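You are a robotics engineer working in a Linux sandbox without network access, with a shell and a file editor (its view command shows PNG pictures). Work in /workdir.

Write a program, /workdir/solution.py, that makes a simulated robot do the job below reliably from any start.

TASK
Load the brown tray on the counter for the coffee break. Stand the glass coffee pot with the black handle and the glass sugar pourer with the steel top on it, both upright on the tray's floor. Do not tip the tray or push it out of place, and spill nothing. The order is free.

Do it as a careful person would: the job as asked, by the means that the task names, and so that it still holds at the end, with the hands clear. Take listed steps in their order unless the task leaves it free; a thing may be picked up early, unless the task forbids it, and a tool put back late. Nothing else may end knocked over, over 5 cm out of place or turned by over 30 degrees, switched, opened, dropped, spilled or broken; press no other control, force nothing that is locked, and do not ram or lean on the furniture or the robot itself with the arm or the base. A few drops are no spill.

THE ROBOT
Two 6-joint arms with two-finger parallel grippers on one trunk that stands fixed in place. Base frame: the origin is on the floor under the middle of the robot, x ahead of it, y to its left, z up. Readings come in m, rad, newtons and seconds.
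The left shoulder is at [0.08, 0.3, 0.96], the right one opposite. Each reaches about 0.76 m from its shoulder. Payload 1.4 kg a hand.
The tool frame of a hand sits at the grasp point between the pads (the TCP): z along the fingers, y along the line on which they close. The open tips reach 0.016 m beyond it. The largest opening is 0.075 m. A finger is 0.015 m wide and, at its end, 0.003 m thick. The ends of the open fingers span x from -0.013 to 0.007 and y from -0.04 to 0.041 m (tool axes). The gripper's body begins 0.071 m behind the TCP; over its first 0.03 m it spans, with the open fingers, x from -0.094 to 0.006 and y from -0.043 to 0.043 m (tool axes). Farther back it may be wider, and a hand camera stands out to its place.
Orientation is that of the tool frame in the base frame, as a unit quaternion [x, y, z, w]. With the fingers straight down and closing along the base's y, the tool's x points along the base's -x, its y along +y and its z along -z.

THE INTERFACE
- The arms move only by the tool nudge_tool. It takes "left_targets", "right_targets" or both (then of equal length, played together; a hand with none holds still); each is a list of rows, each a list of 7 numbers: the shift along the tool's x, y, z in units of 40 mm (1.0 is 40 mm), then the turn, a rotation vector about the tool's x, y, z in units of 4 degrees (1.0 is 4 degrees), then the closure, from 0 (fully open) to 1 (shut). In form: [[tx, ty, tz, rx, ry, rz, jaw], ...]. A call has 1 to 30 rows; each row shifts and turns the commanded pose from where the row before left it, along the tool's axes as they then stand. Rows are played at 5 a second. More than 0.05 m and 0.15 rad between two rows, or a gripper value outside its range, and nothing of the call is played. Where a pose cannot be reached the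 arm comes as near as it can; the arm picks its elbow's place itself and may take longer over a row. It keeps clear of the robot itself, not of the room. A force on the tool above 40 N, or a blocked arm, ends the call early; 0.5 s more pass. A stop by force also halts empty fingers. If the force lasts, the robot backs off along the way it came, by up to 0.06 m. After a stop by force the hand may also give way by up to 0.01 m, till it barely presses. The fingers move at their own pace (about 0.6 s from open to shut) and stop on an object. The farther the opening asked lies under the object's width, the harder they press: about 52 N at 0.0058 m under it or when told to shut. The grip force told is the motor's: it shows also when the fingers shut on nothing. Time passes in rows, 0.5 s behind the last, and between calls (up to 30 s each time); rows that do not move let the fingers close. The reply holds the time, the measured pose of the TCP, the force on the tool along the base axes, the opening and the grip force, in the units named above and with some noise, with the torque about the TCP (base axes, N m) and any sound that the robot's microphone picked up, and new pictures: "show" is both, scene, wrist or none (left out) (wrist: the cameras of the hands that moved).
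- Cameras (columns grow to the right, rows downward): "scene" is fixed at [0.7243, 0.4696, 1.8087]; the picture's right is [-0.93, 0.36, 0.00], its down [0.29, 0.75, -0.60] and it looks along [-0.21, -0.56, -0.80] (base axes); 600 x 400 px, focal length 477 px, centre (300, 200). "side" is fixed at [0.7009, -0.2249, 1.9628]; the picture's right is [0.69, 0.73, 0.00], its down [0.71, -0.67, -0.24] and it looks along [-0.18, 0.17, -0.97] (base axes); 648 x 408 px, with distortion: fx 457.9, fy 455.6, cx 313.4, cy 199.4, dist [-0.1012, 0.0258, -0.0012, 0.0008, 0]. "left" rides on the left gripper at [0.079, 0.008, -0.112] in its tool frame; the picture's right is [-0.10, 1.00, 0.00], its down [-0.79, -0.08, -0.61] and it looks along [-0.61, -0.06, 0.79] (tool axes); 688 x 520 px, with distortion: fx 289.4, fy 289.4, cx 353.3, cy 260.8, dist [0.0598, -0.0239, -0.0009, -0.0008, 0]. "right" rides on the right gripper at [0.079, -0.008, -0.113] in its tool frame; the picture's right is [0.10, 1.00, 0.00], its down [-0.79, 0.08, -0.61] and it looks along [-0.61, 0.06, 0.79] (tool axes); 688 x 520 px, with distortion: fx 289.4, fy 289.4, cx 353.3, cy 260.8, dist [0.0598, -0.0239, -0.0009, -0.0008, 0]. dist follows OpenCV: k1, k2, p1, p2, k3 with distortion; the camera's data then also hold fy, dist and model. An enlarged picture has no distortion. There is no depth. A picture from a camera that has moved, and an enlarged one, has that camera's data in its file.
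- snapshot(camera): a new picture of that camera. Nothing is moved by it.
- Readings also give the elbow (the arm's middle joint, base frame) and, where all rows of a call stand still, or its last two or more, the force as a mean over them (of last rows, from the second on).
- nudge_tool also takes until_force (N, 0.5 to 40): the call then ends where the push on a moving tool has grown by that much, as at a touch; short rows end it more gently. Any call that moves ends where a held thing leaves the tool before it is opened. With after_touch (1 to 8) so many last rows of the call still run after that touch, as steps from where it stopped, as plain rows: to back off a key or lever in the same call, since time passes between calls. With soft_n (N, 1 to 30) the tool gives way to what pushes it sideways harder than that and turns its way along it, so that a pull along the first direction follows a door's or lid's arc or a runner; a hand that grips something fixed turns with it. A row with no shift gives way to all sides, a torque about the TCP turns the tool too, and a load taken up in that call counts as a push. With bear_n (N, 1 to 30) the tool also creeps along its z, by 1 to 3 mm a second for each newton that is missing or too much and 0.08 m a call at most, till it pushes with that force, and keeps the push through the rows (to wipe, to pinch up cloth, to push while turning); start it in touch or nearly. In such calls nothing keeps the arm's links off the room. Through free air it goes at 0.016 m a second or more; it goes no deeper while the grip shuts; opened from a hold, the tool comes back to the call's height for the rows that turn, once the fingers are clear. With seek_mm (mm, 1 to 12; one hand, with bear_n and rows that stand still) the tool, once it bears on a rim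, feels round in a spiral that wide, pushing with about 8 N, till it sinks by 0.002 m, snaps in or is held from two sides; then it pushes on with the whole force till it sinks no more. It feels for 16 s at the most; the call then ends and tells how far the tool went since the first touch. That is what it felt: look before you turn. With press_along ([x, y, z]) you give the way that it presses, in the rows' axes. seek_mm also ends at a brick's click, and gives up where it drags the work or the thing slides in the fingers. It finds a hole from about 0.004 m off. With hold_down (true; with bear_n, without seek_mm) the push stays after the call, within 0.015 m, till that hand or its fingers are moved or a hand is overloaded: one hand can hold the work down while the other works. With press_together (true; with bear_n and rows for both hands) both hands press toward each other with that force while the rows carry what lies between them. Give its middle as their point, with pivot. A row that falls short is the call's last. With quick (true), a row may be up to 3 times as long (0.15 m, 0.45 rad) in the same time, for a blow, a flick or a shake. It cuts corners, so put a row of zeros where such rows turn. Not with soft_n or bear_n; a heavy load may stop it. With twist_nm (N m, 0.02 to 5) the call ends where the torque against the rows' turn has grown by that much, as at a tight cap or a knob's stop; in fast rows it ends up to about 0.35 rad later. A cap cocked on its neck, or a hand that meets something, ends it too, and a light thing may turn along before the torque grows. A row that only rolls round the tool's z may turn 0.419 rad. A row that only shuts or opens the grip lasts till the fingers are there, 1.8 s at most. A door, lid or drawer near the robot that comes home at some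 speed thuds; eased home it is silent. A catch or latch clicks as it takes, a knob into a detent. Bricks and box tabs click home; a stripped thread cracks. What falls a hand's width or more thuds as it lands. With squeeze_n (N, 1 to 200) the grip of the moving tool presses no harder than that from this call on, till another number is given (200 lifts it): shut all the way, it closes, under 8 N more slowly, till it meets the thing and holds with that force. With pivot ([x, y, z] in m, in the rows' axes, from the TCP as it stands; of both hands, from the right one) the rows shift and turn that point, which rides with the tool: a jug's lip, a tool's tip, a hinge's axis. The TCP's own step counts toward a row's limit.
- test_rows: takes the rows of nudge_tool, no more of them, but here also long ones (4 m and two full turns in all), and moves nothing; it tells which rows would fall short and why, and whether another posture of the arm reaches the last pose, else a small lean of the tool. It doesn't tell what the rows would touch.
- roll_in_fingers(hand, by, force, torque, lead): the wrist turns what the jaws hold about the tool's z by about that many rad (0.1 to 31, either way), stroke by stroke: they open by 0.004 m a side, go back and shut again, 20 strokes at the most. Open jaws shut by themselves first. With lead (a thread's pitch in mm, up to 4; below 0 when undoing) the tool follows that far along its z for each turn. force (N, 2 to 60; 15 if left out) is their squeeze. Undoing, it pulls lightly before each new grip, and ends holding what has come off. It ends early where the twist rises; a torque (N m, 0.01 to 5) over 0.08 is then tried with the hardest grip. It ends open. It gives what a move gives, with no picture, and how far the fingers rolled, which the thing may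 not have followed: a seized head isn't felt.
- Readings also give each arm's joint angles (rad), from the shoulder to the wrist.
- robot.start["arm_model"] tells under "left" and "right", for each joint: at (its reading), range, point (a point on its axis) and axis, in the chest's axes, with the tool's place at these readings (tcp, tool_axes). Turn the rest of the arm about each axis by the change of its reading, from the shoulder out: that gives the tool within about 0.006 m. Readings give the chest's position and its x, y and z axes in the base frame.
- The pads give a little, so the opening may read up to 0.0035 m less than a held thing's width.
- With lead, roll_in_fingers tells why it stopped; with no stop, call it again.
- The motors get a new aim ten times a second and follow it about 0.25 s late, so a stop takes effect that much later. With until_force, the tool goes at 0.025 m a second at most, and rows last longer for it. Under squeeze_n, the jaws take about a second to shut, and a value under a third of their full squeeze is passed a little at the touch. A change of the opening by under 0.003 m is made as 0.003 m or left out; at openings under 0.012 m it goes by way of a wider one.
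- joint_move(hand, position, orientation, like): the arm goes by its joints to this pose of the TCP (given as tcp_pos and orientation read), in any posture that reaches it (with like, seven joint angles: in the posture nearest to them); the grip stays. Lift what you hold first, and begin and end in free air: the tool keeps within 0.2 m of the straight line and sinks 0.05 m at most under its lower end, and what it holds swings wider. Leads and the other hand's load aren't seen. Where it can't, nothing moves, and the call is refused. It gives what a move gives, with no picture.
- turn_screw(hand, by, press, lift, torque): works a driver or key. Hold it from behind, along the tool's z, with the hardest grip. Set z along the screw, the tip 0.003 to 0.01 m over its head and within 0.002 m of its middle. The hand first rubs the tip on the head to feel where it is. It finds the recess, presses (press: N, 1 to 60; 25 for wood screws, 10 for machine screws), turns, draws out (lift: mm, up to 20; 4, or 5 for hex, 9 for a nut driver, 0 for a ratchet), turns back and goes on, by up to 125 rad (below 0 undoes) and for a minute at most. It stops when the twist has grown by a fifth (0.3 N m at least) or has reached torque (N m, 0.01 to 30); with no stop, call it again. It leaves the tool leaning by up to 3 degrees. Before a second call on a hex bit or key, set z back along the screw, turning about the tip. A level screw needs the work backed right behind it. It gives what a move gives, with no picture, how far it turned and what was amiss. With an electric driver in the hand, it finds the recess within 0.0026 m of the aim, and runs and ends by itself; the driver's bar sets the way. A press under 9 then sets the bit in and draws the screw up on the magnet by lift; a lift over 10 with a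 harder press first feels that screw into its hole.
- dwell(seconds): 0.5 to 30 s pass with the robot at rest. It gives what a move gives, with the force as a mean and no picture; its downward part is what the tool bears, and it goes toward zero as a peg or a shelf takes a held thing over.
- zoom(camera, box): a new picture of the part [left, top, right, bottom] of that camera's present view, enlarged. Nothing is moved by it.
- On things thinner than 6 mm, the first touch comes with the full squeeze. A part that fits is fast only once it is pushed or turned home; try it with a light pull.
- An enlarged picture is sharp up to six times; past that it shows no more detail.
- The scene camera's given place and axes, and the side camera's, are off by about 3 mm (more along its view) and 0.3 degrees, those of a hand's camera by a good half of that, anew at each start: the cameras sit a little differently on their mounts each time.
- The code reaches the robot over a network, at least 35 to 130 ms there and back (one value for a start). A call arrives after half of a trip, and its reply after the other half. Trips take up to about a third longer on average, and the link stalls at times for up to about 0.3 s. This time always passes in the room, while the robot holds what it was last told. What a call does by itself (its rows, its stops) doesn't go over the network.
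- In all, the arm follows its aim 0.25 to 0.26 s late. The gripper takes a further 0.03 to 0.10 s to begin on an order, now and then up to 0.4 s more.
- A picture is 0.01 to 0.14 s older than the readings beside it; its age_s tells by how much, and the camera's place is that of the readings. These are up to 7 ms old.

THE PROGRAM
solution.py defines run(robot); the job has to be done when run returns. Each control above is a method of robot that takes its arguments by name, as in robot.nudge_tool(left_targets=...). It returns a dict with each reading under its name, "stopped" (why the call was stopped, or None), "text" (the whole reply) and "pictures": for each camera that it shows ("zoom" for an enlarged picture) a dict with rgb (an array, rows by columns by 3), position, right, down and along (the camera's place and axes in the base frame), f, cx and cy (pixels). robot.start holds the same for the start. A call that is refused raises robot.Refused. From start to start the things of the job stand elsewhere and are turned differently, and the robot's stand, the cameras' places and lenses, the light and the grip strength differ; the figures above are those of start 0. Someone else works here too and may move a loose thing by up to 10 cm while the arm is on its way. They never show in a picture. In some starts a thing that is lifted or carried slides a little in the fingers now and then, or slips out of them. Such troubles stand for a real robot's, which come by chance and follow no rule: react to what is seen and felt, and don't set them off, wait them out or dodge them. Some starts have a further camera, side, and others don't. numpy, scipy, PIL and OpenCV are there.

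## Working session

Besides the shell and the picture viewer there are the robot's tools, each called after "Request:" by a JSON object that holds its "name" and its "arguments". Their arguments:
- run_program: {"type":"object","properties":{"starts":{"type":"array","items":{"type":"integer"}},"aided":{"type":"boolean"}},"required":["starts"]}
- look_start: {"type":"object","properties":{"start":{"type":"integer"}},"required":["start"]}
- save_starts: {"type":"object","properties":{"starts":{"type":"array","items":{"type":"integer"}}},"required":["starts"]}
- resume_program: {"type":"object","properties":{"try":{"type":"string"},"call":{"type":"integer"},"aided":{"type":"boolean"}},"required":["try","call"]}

Start 0 reads:
time: 0.0
left_tcp_pos: [0.3985, 0.3, 0.8849]
left_orientation: [0.004, 1.0, 0.004, 0.004]
left_contact_force: [0.4, -0.9, 0.6]
left_moment: [0.0, -0.02, -0.03]
left_width: 0.075
left_finger_force: 0.0
left_joint angles: [0.005, 0.466, 0.0, 1.627, 1.04, 1.578, -0.003]
left_elbow: [0.1991, 0.299, 1.196]
right_tcp_pos: [0.3968, -0.2997, 0.8842]
right_orientation: [-0.004, 1.0, -0.003, -0.001]
right_contact_force: [-0.4, 0.4, -0.2]
right_moment: [-0.05, -0.01, -0.01]
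right_width: 0.075
right_finger_force: 0.1
right_joint angles: [0.003, 0.469, 0.0, 1.628, 1.047, 1.576, -0.005]
right_elbow: [0.199, -0.299, 1.1959]
chest position: [-0.0001, -0.0, 0.96]
chest axes: [[1.0, 0.0, 0.0], [0.0, 1.0, 0.0], [0.0, 0.0, 1.0]]
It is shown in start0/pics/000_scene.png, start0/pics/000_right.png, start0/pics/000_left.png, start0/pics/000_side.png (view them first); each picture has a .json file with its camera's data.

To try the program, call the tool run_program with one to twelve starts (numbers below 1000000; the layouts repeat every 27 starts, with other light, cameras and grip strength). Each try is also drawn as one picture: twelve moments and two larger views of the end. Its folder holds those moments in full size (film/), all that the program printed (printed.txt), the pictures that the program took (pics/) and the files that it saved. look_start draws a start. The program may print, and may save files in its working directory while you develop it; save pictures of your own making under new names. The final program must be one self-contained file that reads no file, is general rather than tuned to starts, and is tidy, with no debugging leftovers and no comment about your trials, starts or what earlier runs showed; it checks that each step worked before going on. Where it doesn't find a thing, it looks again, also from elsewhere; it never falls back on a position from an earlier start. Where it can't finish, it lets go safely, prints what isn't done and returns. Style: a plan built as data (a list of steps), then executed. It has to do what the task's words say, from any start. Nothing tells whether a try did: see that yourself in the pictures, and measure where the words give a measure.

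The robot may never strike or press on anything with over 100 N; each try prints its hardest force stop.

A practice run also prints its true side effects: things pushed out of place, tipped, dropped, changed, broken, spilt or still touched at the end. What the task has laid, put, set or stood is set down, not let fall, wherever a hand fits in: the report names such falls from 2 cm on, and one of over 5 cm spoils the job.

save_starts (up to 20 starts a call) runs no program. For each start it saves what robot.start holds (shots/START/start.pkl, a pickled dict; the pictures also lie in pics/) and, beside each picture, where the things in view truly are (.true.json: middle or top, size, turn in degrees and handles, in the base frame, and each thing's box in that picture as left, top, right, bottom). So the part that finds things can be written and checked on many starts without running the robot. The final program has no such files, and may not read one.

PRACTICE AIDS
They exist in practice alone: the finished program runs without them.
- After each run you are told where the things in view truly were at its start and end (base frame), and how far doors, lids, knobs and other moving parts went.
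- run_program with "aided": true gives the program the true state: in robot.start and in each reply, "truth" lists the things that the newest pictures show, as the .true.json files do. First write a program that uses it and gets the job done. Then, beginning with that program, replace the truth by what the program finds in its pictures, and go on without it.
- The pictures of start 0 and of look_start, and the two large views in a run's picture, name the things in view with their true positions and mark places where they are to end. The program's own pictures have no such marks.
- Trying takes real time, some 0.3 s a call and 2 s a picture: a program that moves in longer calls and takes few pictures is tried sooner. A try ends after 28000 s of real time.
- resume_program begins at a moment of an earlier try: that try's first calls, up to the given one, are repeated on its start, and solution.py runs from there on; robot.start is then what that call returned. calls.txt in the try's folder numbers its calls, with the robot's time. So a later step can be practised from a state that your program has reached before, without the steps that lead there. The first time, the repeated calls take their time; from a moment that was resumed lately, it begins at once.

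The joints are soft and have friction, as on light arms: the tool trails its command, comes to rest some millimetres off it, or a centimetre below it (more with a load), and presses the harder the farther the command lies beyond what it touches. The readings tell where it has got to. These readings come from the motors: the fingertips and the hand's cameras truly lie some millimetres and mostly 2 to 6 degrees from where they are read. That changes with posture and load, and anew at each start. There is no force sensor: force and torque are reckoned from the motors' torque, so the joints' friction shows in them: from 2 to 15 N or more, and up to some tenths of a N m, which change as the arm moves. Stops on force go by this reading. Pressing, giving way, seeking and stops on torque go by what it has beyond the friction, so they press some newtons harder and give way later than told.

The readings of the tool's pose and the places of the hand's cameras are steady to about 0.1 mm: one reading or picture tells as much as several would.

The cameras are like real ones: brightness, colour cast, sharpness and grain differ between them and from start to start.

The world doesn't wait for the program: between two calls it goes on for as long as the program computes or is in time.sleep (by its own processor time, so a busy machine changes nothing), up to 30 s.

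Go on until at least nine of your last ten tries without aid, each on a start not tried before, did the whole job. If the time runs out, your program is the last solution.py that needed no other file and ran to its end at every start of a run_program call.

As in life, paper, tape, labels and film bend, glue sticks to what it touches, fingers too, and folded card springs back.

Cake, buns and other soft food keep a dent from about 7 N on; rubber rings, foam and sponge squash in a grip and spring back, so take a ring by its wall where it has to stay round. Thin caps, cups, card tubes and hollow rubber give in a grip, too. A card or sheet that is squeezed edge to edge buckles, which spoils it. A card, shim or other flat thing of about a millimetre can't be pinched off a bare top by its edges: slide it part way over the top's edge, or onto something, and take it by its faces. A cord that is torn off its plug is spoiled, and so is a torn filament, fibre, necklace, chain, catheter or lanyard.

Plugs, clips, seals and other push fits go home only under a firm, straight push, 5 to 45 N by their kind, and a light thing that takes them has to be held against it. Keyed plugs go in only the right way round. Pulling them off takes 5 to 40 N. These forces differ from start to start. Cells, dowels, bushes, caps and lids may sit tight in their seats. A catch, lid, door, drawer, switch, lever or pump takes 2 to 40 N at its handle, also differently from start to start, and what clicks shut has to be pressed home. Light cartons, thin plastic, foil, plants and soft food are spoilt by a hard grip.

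```bash
cd /workdir; ls -laR . | head -50; cat start0/pics/*.json; nproc; python3 -V; pip list 2>/dev/null
```

```text
.:
total 16
drwxr-xr-x  4 agent agent 4096 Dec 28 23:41 .
drwxr-xr-x 22 root  root  4096 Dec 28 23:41 ..
drwxr-xr-x  2 agent agent 4096 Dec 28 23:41 pics
drwxr-xr-x  3 agent agent 4096 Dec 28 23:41 start0

./pics:
total 8
drwxr-xr-x 2 agent agent 4096 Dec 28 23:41 .
drwxr-xr-x 4 agent agent 4096 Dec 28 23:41 ..

./start0:
total 12
drwxr-xr-x 3 agent agent 4096 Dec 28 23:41 .
drwxr-xr-x 4 agent agent 4096 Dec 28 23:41 ..
drwxr-xr-x 2 agent agent 4096 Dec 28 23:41 pics

./start0/pics:
total 1604
drwxr-xr-x 2 agent agent   4096 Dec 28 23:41 .
drwxr-xr-x 3 agent agent   4096 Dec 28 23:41 ..
-rw-r--r-- 1 agent agent    277 Jan  1  1970 000_left.json
-rw-r--r-- 1 agent agent 392305 Jan  1  1970 000_left.png
-rw-r--r-- 1 agent agent    280 Jan  1  1970 000_right.json
-rw-r--r-- 1 agent agent 407599 Jan  1  1970 000_right.png
-rw-r--r-- 1 agent agent    197 Jan  1  1970 000_scene.json
-rw-r--r-- 1 agent agent 384113 Jan  1  1970 000_scene.png
-rw-r--r-- 1 agent agent    276 Jan  1  1970 000_side.json
-rw-r--r-- 1 agent agent 428092 Jan  1  1970 000_side.png
{"position": [0.3192, 0.3085, 0.9966], "right": [0.1065, 0.9943, 0.0079], "down": [0.782, -0.0887, 0.6168], "along": [0.6141, -0.0595, -0.787], "f": 289.4, "cx": 353.3, "cy": 260.8, "fy": 289.4, "dist": [0.0598, -0.0239, -0.0009, -0.0008, 0], "model": "radial", "age_s": 0.047}{"position": [0.3178, -0.3072, 0.9966], "right": [-0.1062, 0.9943, -0.0055], "down": [0.7879, 0.0875, 0.6097], "along": [0.6068, 0.0603, -0.7927], "f": 289.4, "cx": 353.3, "cy": 260.8, "fy": 289.4, "dist": [0.0598, -0.0239, -0.0009, -0.0008, 0], "model": "radial", "age_s": 0.039}{"position": [0.7243, 0.4696, 1.8087], "right": [-0.9332,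 0.3595, 0.0], "down": [0.2883, 0.7484, -0.5973], "along": [-0.2147, -0.5574, -0.802], "f": 476.9, "cx": 300.0, "cy": 200.0, "age_s": 0.046}{"position": [0.7009, -0.2249, 1.9628], "right": [0.686, 0.7276, 0.0], "down": [0.7057, -0.6653, -0.2438], "along": [-0.1774, 0.1673, -0.9698], "f": 457.9, "cx": 313.4, "cy": 199.4, "fy": 455.6, "dist": [-0.1012, 0.0258, -0.0012, 0.0008, 0], "model": "radial", "age_s": 0.049}2
Python 3.13.15
```

View /workdir/start0/pics/000_scene.png

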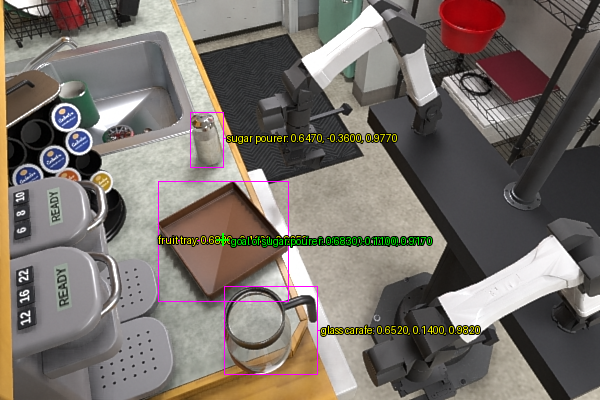

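View /workdir/start0/pics/000_right.png

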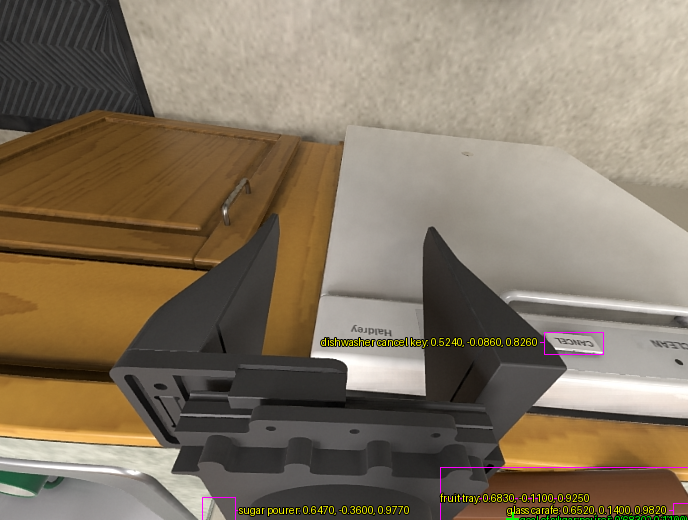

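View /workdir/start0/pics/000_left.png

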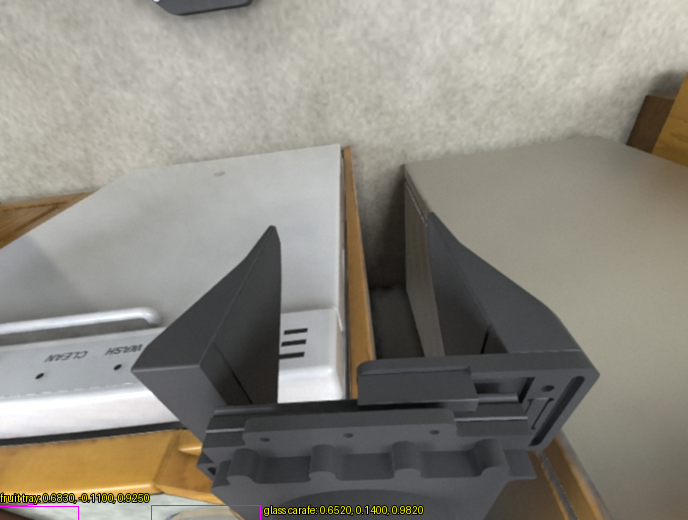

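View /workdir/start0/pics/000_side.png

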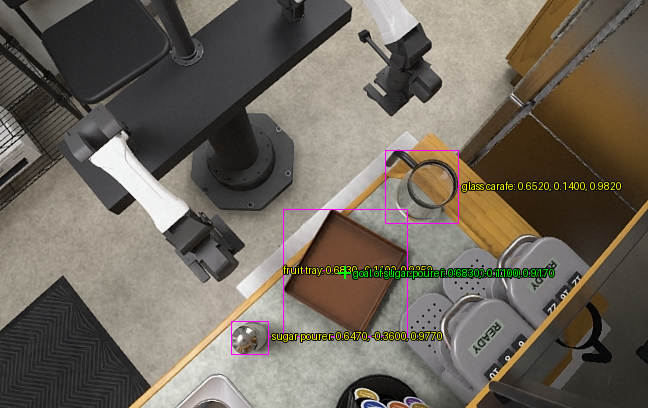

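Request:
{"name": "save_starts", "arguments": {"starts": [0,1,2,3,4,5,6,7,8,9,10,11,12,13,14,15,16,17,18,19]}}

```text
shots/0: start.pkl, pics/000_scene.true.json, pics/000_right.true.json, pics/000_left.true.json, pics/000_side.true.json
shots/1: start.pkl, pics/000_scene.true.json, pics/000_right.true.json, pics/000_left.true.json, pics/000_side.true.json
shots/2: start.pkl, pics/000_scene.true.json, pics/000_right.true.json, pics/000_left.true.json, pics/000_side.true.json
shots/3: start.pkl, pics/000_scene.true.json, pics/000_right.true.json, pics/000_left.true.json, pics/000_side.true.json
shots/4: start.pkl, pics/000_scene.true.json, pics/000_right.true.json, pics/000_left.true.json, pics/000_side.true.json
shots/5: start.pkl, pics/000_scene.true.json, pics/000_right.true.json, pics/000_left.true.json, pics/000_side.true.json
shots/6: start.pkl, pics/000_scene.true.json, pics/000_right.true.json, pics/000_left.true.json, pics/000_side.true.json
shots/7: start.pkl, pics/000_scene.true.json, pics/000_right.true.json, pics/000_left.true.json, pics/000_side.true.json
shots/8: start.pkl, pics/000_scene.true.json, pics/000_right.true.json, pics/000_left.true.json, pics/000_side.true.json
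shots/9: start.pkl, pics/000_scene.true.json, pics/000_right.true.json, pics/000_left.true.json, pics/000_side.true.json
shots/10: start.pkl, pics/000_scene.true.json, pics/000_right.true.json, pics/000_left.true.json, pics/000_side.true.json
shots/11: start.pkl, pics/000_scene.true.json, pics/000_right.true.json, pics/000_left.true.json, pics/000_side.true.json
shots/12: start.pkl, pics/000_scene.true.json, pics/000_right.true.json, pics/000_left.true.json, pics/000_side.true.json
shots/13: start.pkl, pics/000_scene.true.json, pics/000_right.true.json, pics/000_left.true.json, pics/000_side.true.json
shots/14: start.pkl, pics/000_scene.true.json, pics/000_right.true.json, pics/000_left.true.json, pics/000_side.true.json
shots/15: start.pkl, pics/000_scene.true.json, pics/000_right.true.json, pics/000_left.true.json, pics/000_side.true.json
shots/16: start.pkl, pics/000_scene.true.json, pics/000_right.true.json, pics/000_left.true.json, pics/000_side.true.json
shots/17: start.pkl, pics/000_scene.true.json, pics/000_right.true.json, pics/000_left.true.json, pics/000_side.true.json
shots/18: start.pkl, pics/000_scene.true.json, pics/000_right.true.json, pics/000_left.true.json, pics/000_side.true.json
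shots/19: start.pkl, pics/000_scene.true.json, pics/000_right.true.json, pics/000_left.true.json, pics/000_side.true.json
```

```bash
cd /workdir; ls -R shots/0; cat shots/0/pics/000_scene.true.json; echo; cat shots/0/pics/000_right.true.json; python3 -c "
import pickle
s=pickle.load(open('shots/0/start.pkl','rb'))
for k,v in s.items():
    if k=='pictures':
        for c,p in v.items(): print(c,{a:(b if a!='rgb' else b.shape) for a,b in p.items()})
    else: print(k,':',v)
"; python3 -c "
import numpy,scipy,cv2,PIL;print(numpy.__version__,scipy.__version__,cv2.__version__,PIL.__version__)"; python3 -c "import matplotlib"; python3 -c "import torch"; python3 -c "import sklearn"; python3 -c "import mujoco"; free -g; which gcc g++
```

```text
shots/0:
pics
start.pkl

shots/0/pics:
000_left.json
000_left.png
000_left.true.json
000_right.json
000_right.png
000_right.true.json
000_scene.json
000_scene.png
000_scene.true.json
000_side.json
000_side.png
000_side.true.json
{"time_s": 0.0, "things": [{"name": "glass carafe", "centre": [0.652, 0.14, 0.982], "size": [0.177, 0.117, 0.143], "yaw": 180.0, "tilt": 0, "foot_top_z": [0.91, 1.053], "handles": [[0.576, 0.14, 0.99]], "box": [224, 286, 317, 374]}, {"name": "fruit tray", "centre": [0.683, -0.11, 0.925], "size": [0.22, 0.2, 0.03], "yaw": 106.0, "tilt": 0, "foot_top_z": [0.91, 0.94], "box": [158, 181, 288, 301]}, {"name": "sugar pourer", "centre": [0.647, -0.36, 0.977], "size": [0.068, 0.068, 0.135], "yaw": 160.0, "tilt": 0, "foot_top_z": [0.91, 1.045], "box": [190, 112, 223, 167]}, {"name": "dishwasher cancel key", "centre": [0.524, -0.086, 0.826], "handles": [[0.522, -0.086, 0.826]], "moves": "slides", "axis": [1.0, 0.0, 0.0], "now": -0.0, "shut_open": [0.0, 0.002]}]}
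{"time_s": 0.0, "things": [{"name": "glass carafe", "centre": [0.652, 0.14, 0.982], "size": [0.177, 0.117, 0.143], "yaw": 180.0, "tilt": 0, "foot_top_z": [0.91, 1.053], "handles": [[0.576, 0.14, 0.99]], "box": [673, 503, 709, 529]}, {"name": "fruit tray", "centre": [0.683, -0.11, 0.925], "size": [0.22, 0.2, 0.03], "yaw": 106.0, "tilt": 0, "foot_top_z": [0.91, 0.94], "box": [440, 467, 702, 533]}, {"name": "sugar pourer", "centre": [0.647, -0.36, 0.977], "size": [0.068, 0.068, 0.135], "yaw": 160.0, "tilt": 0, "foot_top_z": [0.91, 1.045], "box": [202, 497, 235, 534]}, {"name": "dishwasher cancel key", "centre": [0.524, -0.086, 0.826], "handles": [[0.522, -0.086, 0.826]], "moves": "slides", "axis": [1.0, 0.0, 0.0], "now": -0.0, "shut_open": [0.0, 0.002], "box": [544, 332, 603, 354]}]}stopped : None
text : time: 0.0
left_tcp_pos: [0.3985, 0.3, 0.8849]
left_orientation: [0.004, 1.0, 0.004, 0.004]
left_contact_force: [0.4, -0.9, 0.6]
left_moment: [0.0, -0.02, -0.03]
left_width: 0.075
left_finger_force: 0.0
left_joint angles: [0.005, 0.466, 0.0, 1.627, 1.04, 1.578, -0.003]
left_elbow: [0.1991, 0.299, 1.196]
right_tcp_pos: [0.3968, -0.2997, 0.8842]
right_orientation: [-0.004, 1.0, -0.003, -0.001]
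right_contact_force: [-0.4, 0.4, -0.2]
right_moment: [-0.05, -0.01, -0.01]
right_width: 0.075
right_finger_force: 0.1
right_joint angles: [0.003, 0.469, 0.0, 1.628, 1.047, 1.576, -0.005]
right_elbow: [0.199, -0.299, 1.1959]
chest position: [-0.0001, -0.0, 0.96]
chest axes: [[1.0, 0.0, 0.0], [0.0, 1.0, 0.0], [0.0, 0.0, 1.0]]
time : 0.0
left_tcp_pos : [0.3985, 0.3, 0.8849]
left_orientation : [0.004, 1.0, 0.004, 0.004]
left_contact_force : [0.4, -0.9, 0.6]
left_moment : [0.0, -0.02, -0.03]
left_width : 0.075
left_finger_force : 0.0
left_joint angles : [0.005, 0.466, 0.0, 1.627, 1.04, 1.578, -0.003]
left_elbow : [0.1991, 0.299, 1.196]
right_tcp_pos : [0.3968, -0.2997, 0.8842]
right_orientation : [-0.004, 1.0, -0.003, -0.001]
right_contact_force : [-0.4, 0.4, -0.2]
right_moment : [-0.05, -0.01, -0.01]
right_width : 0.075
right_finger_force : 0.1
right_joint angles : [0.003, 0.469, 0.0, 1.628, 1.047, 1.576, -0.005]
right_elbow : [0.199, -0.299, 1.1959]
chest position : [-0.0001, -0.0, 0.96]
chest axes : [[1.0, 0.0, 0.0], [0.0, 1.0, 0.0], [0.0, 0.0, 1.0]]
scene {'position': array([0.7243, 0.4696, 1.8087]), 'right': array([-0.9332,  0.3595,  0.    ]), 'down': array([ 0.2883,  0.7484, -0.5973]), 'along': array([-0.2147, -0.5574, -0.802 ]), 'f': 476.9, 'cx': 300.0, 'cy': 200.0, 'age_s': 0.046, 'rgb': (400, 600, 3)}
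right {'position': array([ 0.3178, -0.3072,  0.9966]), 'right': array([-0.1062,  0.9943, -0.0055]), 'down': array([0.7879, 0.0875, 0.6097]), 'along': array([ 0.6068,  0.0603, -0.7927]), 'f': 289.4, 'cx': 353.3, 'cy': 260.8, 'fy': 289.4, 'dist': array([ 0.0598, -0.0239, -0.0009, -0.0008,  0.    ]), 'model': 'radial', 'age_s': 0.039, 'rgb': (520, 688, 3)}
left {'position': array([0.3192, 0.3085, 0.9966]), 'right': array([0.1065, 0.9943, 0.0079]), 'down': array([ 0.782 , -0.0887,  0.6168]), 'along': array([ 0.6141, -0.0595, -0.787 ]), 'f': 289.4, 'cx': 353.3, 'cy': 260.8, 'fy': 289.4, 'dist': array([ 0.0598, -0.0239, -0.0009, -0.0008,  0.    ]), 'model': 'radial', 'age_s': 0.047, 'rgb': (520, 688, 3)}
side {'position': array([ 0.7009, -0.2249,  1.9628]), 'right': array([0.686 , 0.7276, 0.    ]), 'down': array([ 0.7057, -0.6653, -0.2438]), 'along': array([-0.1774,  0.1673, -0.9698]), 'f': 457.9, 'cx': 313.4, 'cy': 199.4, 'fy': 455.6, 'dist': array([-0.1012,  0.0258, -0.0012,  0.0008,  0.    ]), 'model': 'radial', 'age_s': 0.049, 'rgb': (408, 648, 3)}
arm_model : {'left': {'at': [0.00454, 0.46653, 0.0, 1.62734, 1.04109, 1.57848, -0.00436], 'range': [[-2.58309, 3.01942], [-1.53589, 2.05949], [0.0, 0.0], [0.03491, 3.05433], [-1.53589, 1.53589], [0.03491, 3.10669], [-2.05949, 2.05949]], 'point': [[0.06, 0.3, -0.0409], [0.08, 0.2999, 0.0], [0.08, 0.2999, 0.0], [0.1988, 0.2993, 0.2358], [0.441, 0.2983, 0.1653], [0.4809, 0.2981, 0.0916], [0.4417, 0.2985, 0.056]], 'axis': [[0.0, 0.0, -1.0], [0.0045, 1.0, 0.0], [0.0, 0.0, 0.0], [0.0045, 1.0, 0.0], [0.0045, 1.0, 0.0], [1.0, -0.0045, 0.0066], [-0.0066, -0.0076, 1.0]], 'slides': [False, False, False, False, False, False, False], 'tcp': [0.3985, 0.2999, -0.0752], 'tool_axes': [[-0.9999, 0.0088, -0.0065], [0.0088, 0.9999, 0.0076], [0.0066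, 0.0076, -1.0]]}, 'right': {'at': [0.00419, 0.46862, 0.0, 1.62839, 1.04685, 1.57621, -0.00471], 'range': [[-2.58309, 3.01942], [-1.53589, 2.05949], [0.0, 0.0], [0.03491, 3.05433], [-1.53589, 1.53589], [0.03491, 3.10669], [-2.05949, 2.05949]], 'point': [[0.06, -0.3, -0.0409], [0.08, -0.2999, 0.0], [0.08, -0.2999, 0.0], [0.1993, -0.2994, 0.2355], [0.4412, -0.2984, 0.1643], [0.4806, -0.2983, 0.0902], [0.441, -0.2986, 0.055]], 'axis': [[0.0, 0.0, 1.0], [-0.0042, 1.0, 0.0], [0.0, 0.0, 0.0], [-0.0042, 1.0, 0.0], [-0.0042, 1.0, 0.0], [-1.0, -0.0042, 0.0024], [-0.0024, -0.0055, -1.0]], 'slides': [False, False, False, False, False, False, False], 'tcp': [0.3967, -0.2997, -0.0759], 'tool_axes': [[-1.0, -0.0089, 0.0024], [-0.0089, 0.9999, -0.0055], [-0.0024, -0.0055, -1.0]]}}
2.3.5 1.16.1 4.12.0 12.3.0
               total        used        free      shared  buff/cache   available
Mem:               3           0           3           0           0           3
Swap:              0           0           0Traceback (most recent call last):
  File "<string>", line 1, in <module>
    import matplotlib
ModuleNotFoundError: No module named 'matplotlib'
Traceback (most recent call last):
  File "<string>", line 1, in <module>
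    import torch
ModuleNotFoundError: No module named 'torch'
Traceback (most recent call last):
  File "<string>", line 1, in <module>
    import sklearn
ModuleNotFoundError: No module named 'sklearn'
which: no gcc in (/usr/local/sbin:/usr/local/bin:/usr/sbin:/usr/bin:/sbin:/bin)
which: no g++ in (/usr/local/sbin:/usr/local/bin:/usr/sbin:/usr/bin:/sbin:/bin)
```

Request:
{"name": "save_starts", "arguments": {"starts": [20,21,22,23,24,25,26,27,28,29,30,31,32,33,34,35,36,37,38,39]}}

```text
shots/20: start.pkl, pics/000_scene.true.json, pics/000_right.true.json, pics/000_left.true.json, pics/000_side.true.json
shots/21: start.pkl, pics/000_scene.true.json, pics/000_right.true.json, pics/000_left.true.json, pics/000_side.true.json
shots/22: start.pkl, pics/000_scene.true.json, pics/000_right.true.json, pics/000_left.true.json, pics/000_side.true.json
shots/23: start.pkl, pics/000_scene.true.json, pics/000_right.true.json, pics/000_left.true.json, pics/000_side.true.json
shots/24: start.pkl, pics/000_scene.true.json, pics/000_right.true.json, pics/000_left.true.json, pics/000_side.true.json
shots/25: start.pkl, pics/000_scene.true.json, pics/000_right.true.json, pics/000_left.true.json, pics/000_side.true.json
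shots/26: start.pkl, pics/000_scene.true.json, pics/000_right.true.json, pics/000_left.true.json, pics/000_side.true.json
shots/27: start.pkl, pics/000_scene.true.json, pics/000_right.true.json, pics/000_left.true.json, pics/000_side.true.json
shots/28: start.pkl, pics/000_scene.true.json, pics/000_right.true.json, pics/000_left.true.json, pics/000_side.true.json
shots/29: start.pkl, pics/000_scene.true.json, pics/000_right.true.json, pics/000_left.true.json, pics/000_side.true.json
shots/30: start.pkl, pics/000_scene.true.json, pics/000_right.true.json, pics/000_left.true.json, pics/000_side.true.json
shots/31: start.pkl, pics/000_scene.true.json, pics/000_right.true.json, pics/000_left.true.json, pics/000_side.true.json
shots/32: start.pkl, pics/000_scene.true.json, pics/000_right.true.json, pics/000_left.true.json, pics/000_side.true.json
shots/33: start.pkl, pics/000_scene.true.json, pics/000_right.true.json, pics/000_left.true.json, pics/000_side.true.json
shots/34: start.pkl, pics/000_scene.true.json, pics/000_right.true.json, pics/000_left.true.json, pics/000_side.true.json
shots/35: start.pkl, pics/000_scene.true.json, pics/000_right.true.json, pics/000_left.true.json, pics/000_side.true.json
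shots/36: start.pkl, pics/000_scene.true.json, pics/000_right.true.json, pics/000_left.true.json, pics/000_side.true.json
shots/37: start.pkl, pics/000_scene.true.json, pics/000_right.true.json, pics/000_left.true.json, pics/000_side.true.json
shots/38: start.pkl, pics/000_scene.true.json, pics/000_right.true.json, pics/000_left.true.json, pics/000_side.true.json
shots/39: start.pkl, pics/000_scene.true.json, pics/000_right.true.json, pics/000_left.true.json, pics/000_side.true.json
```

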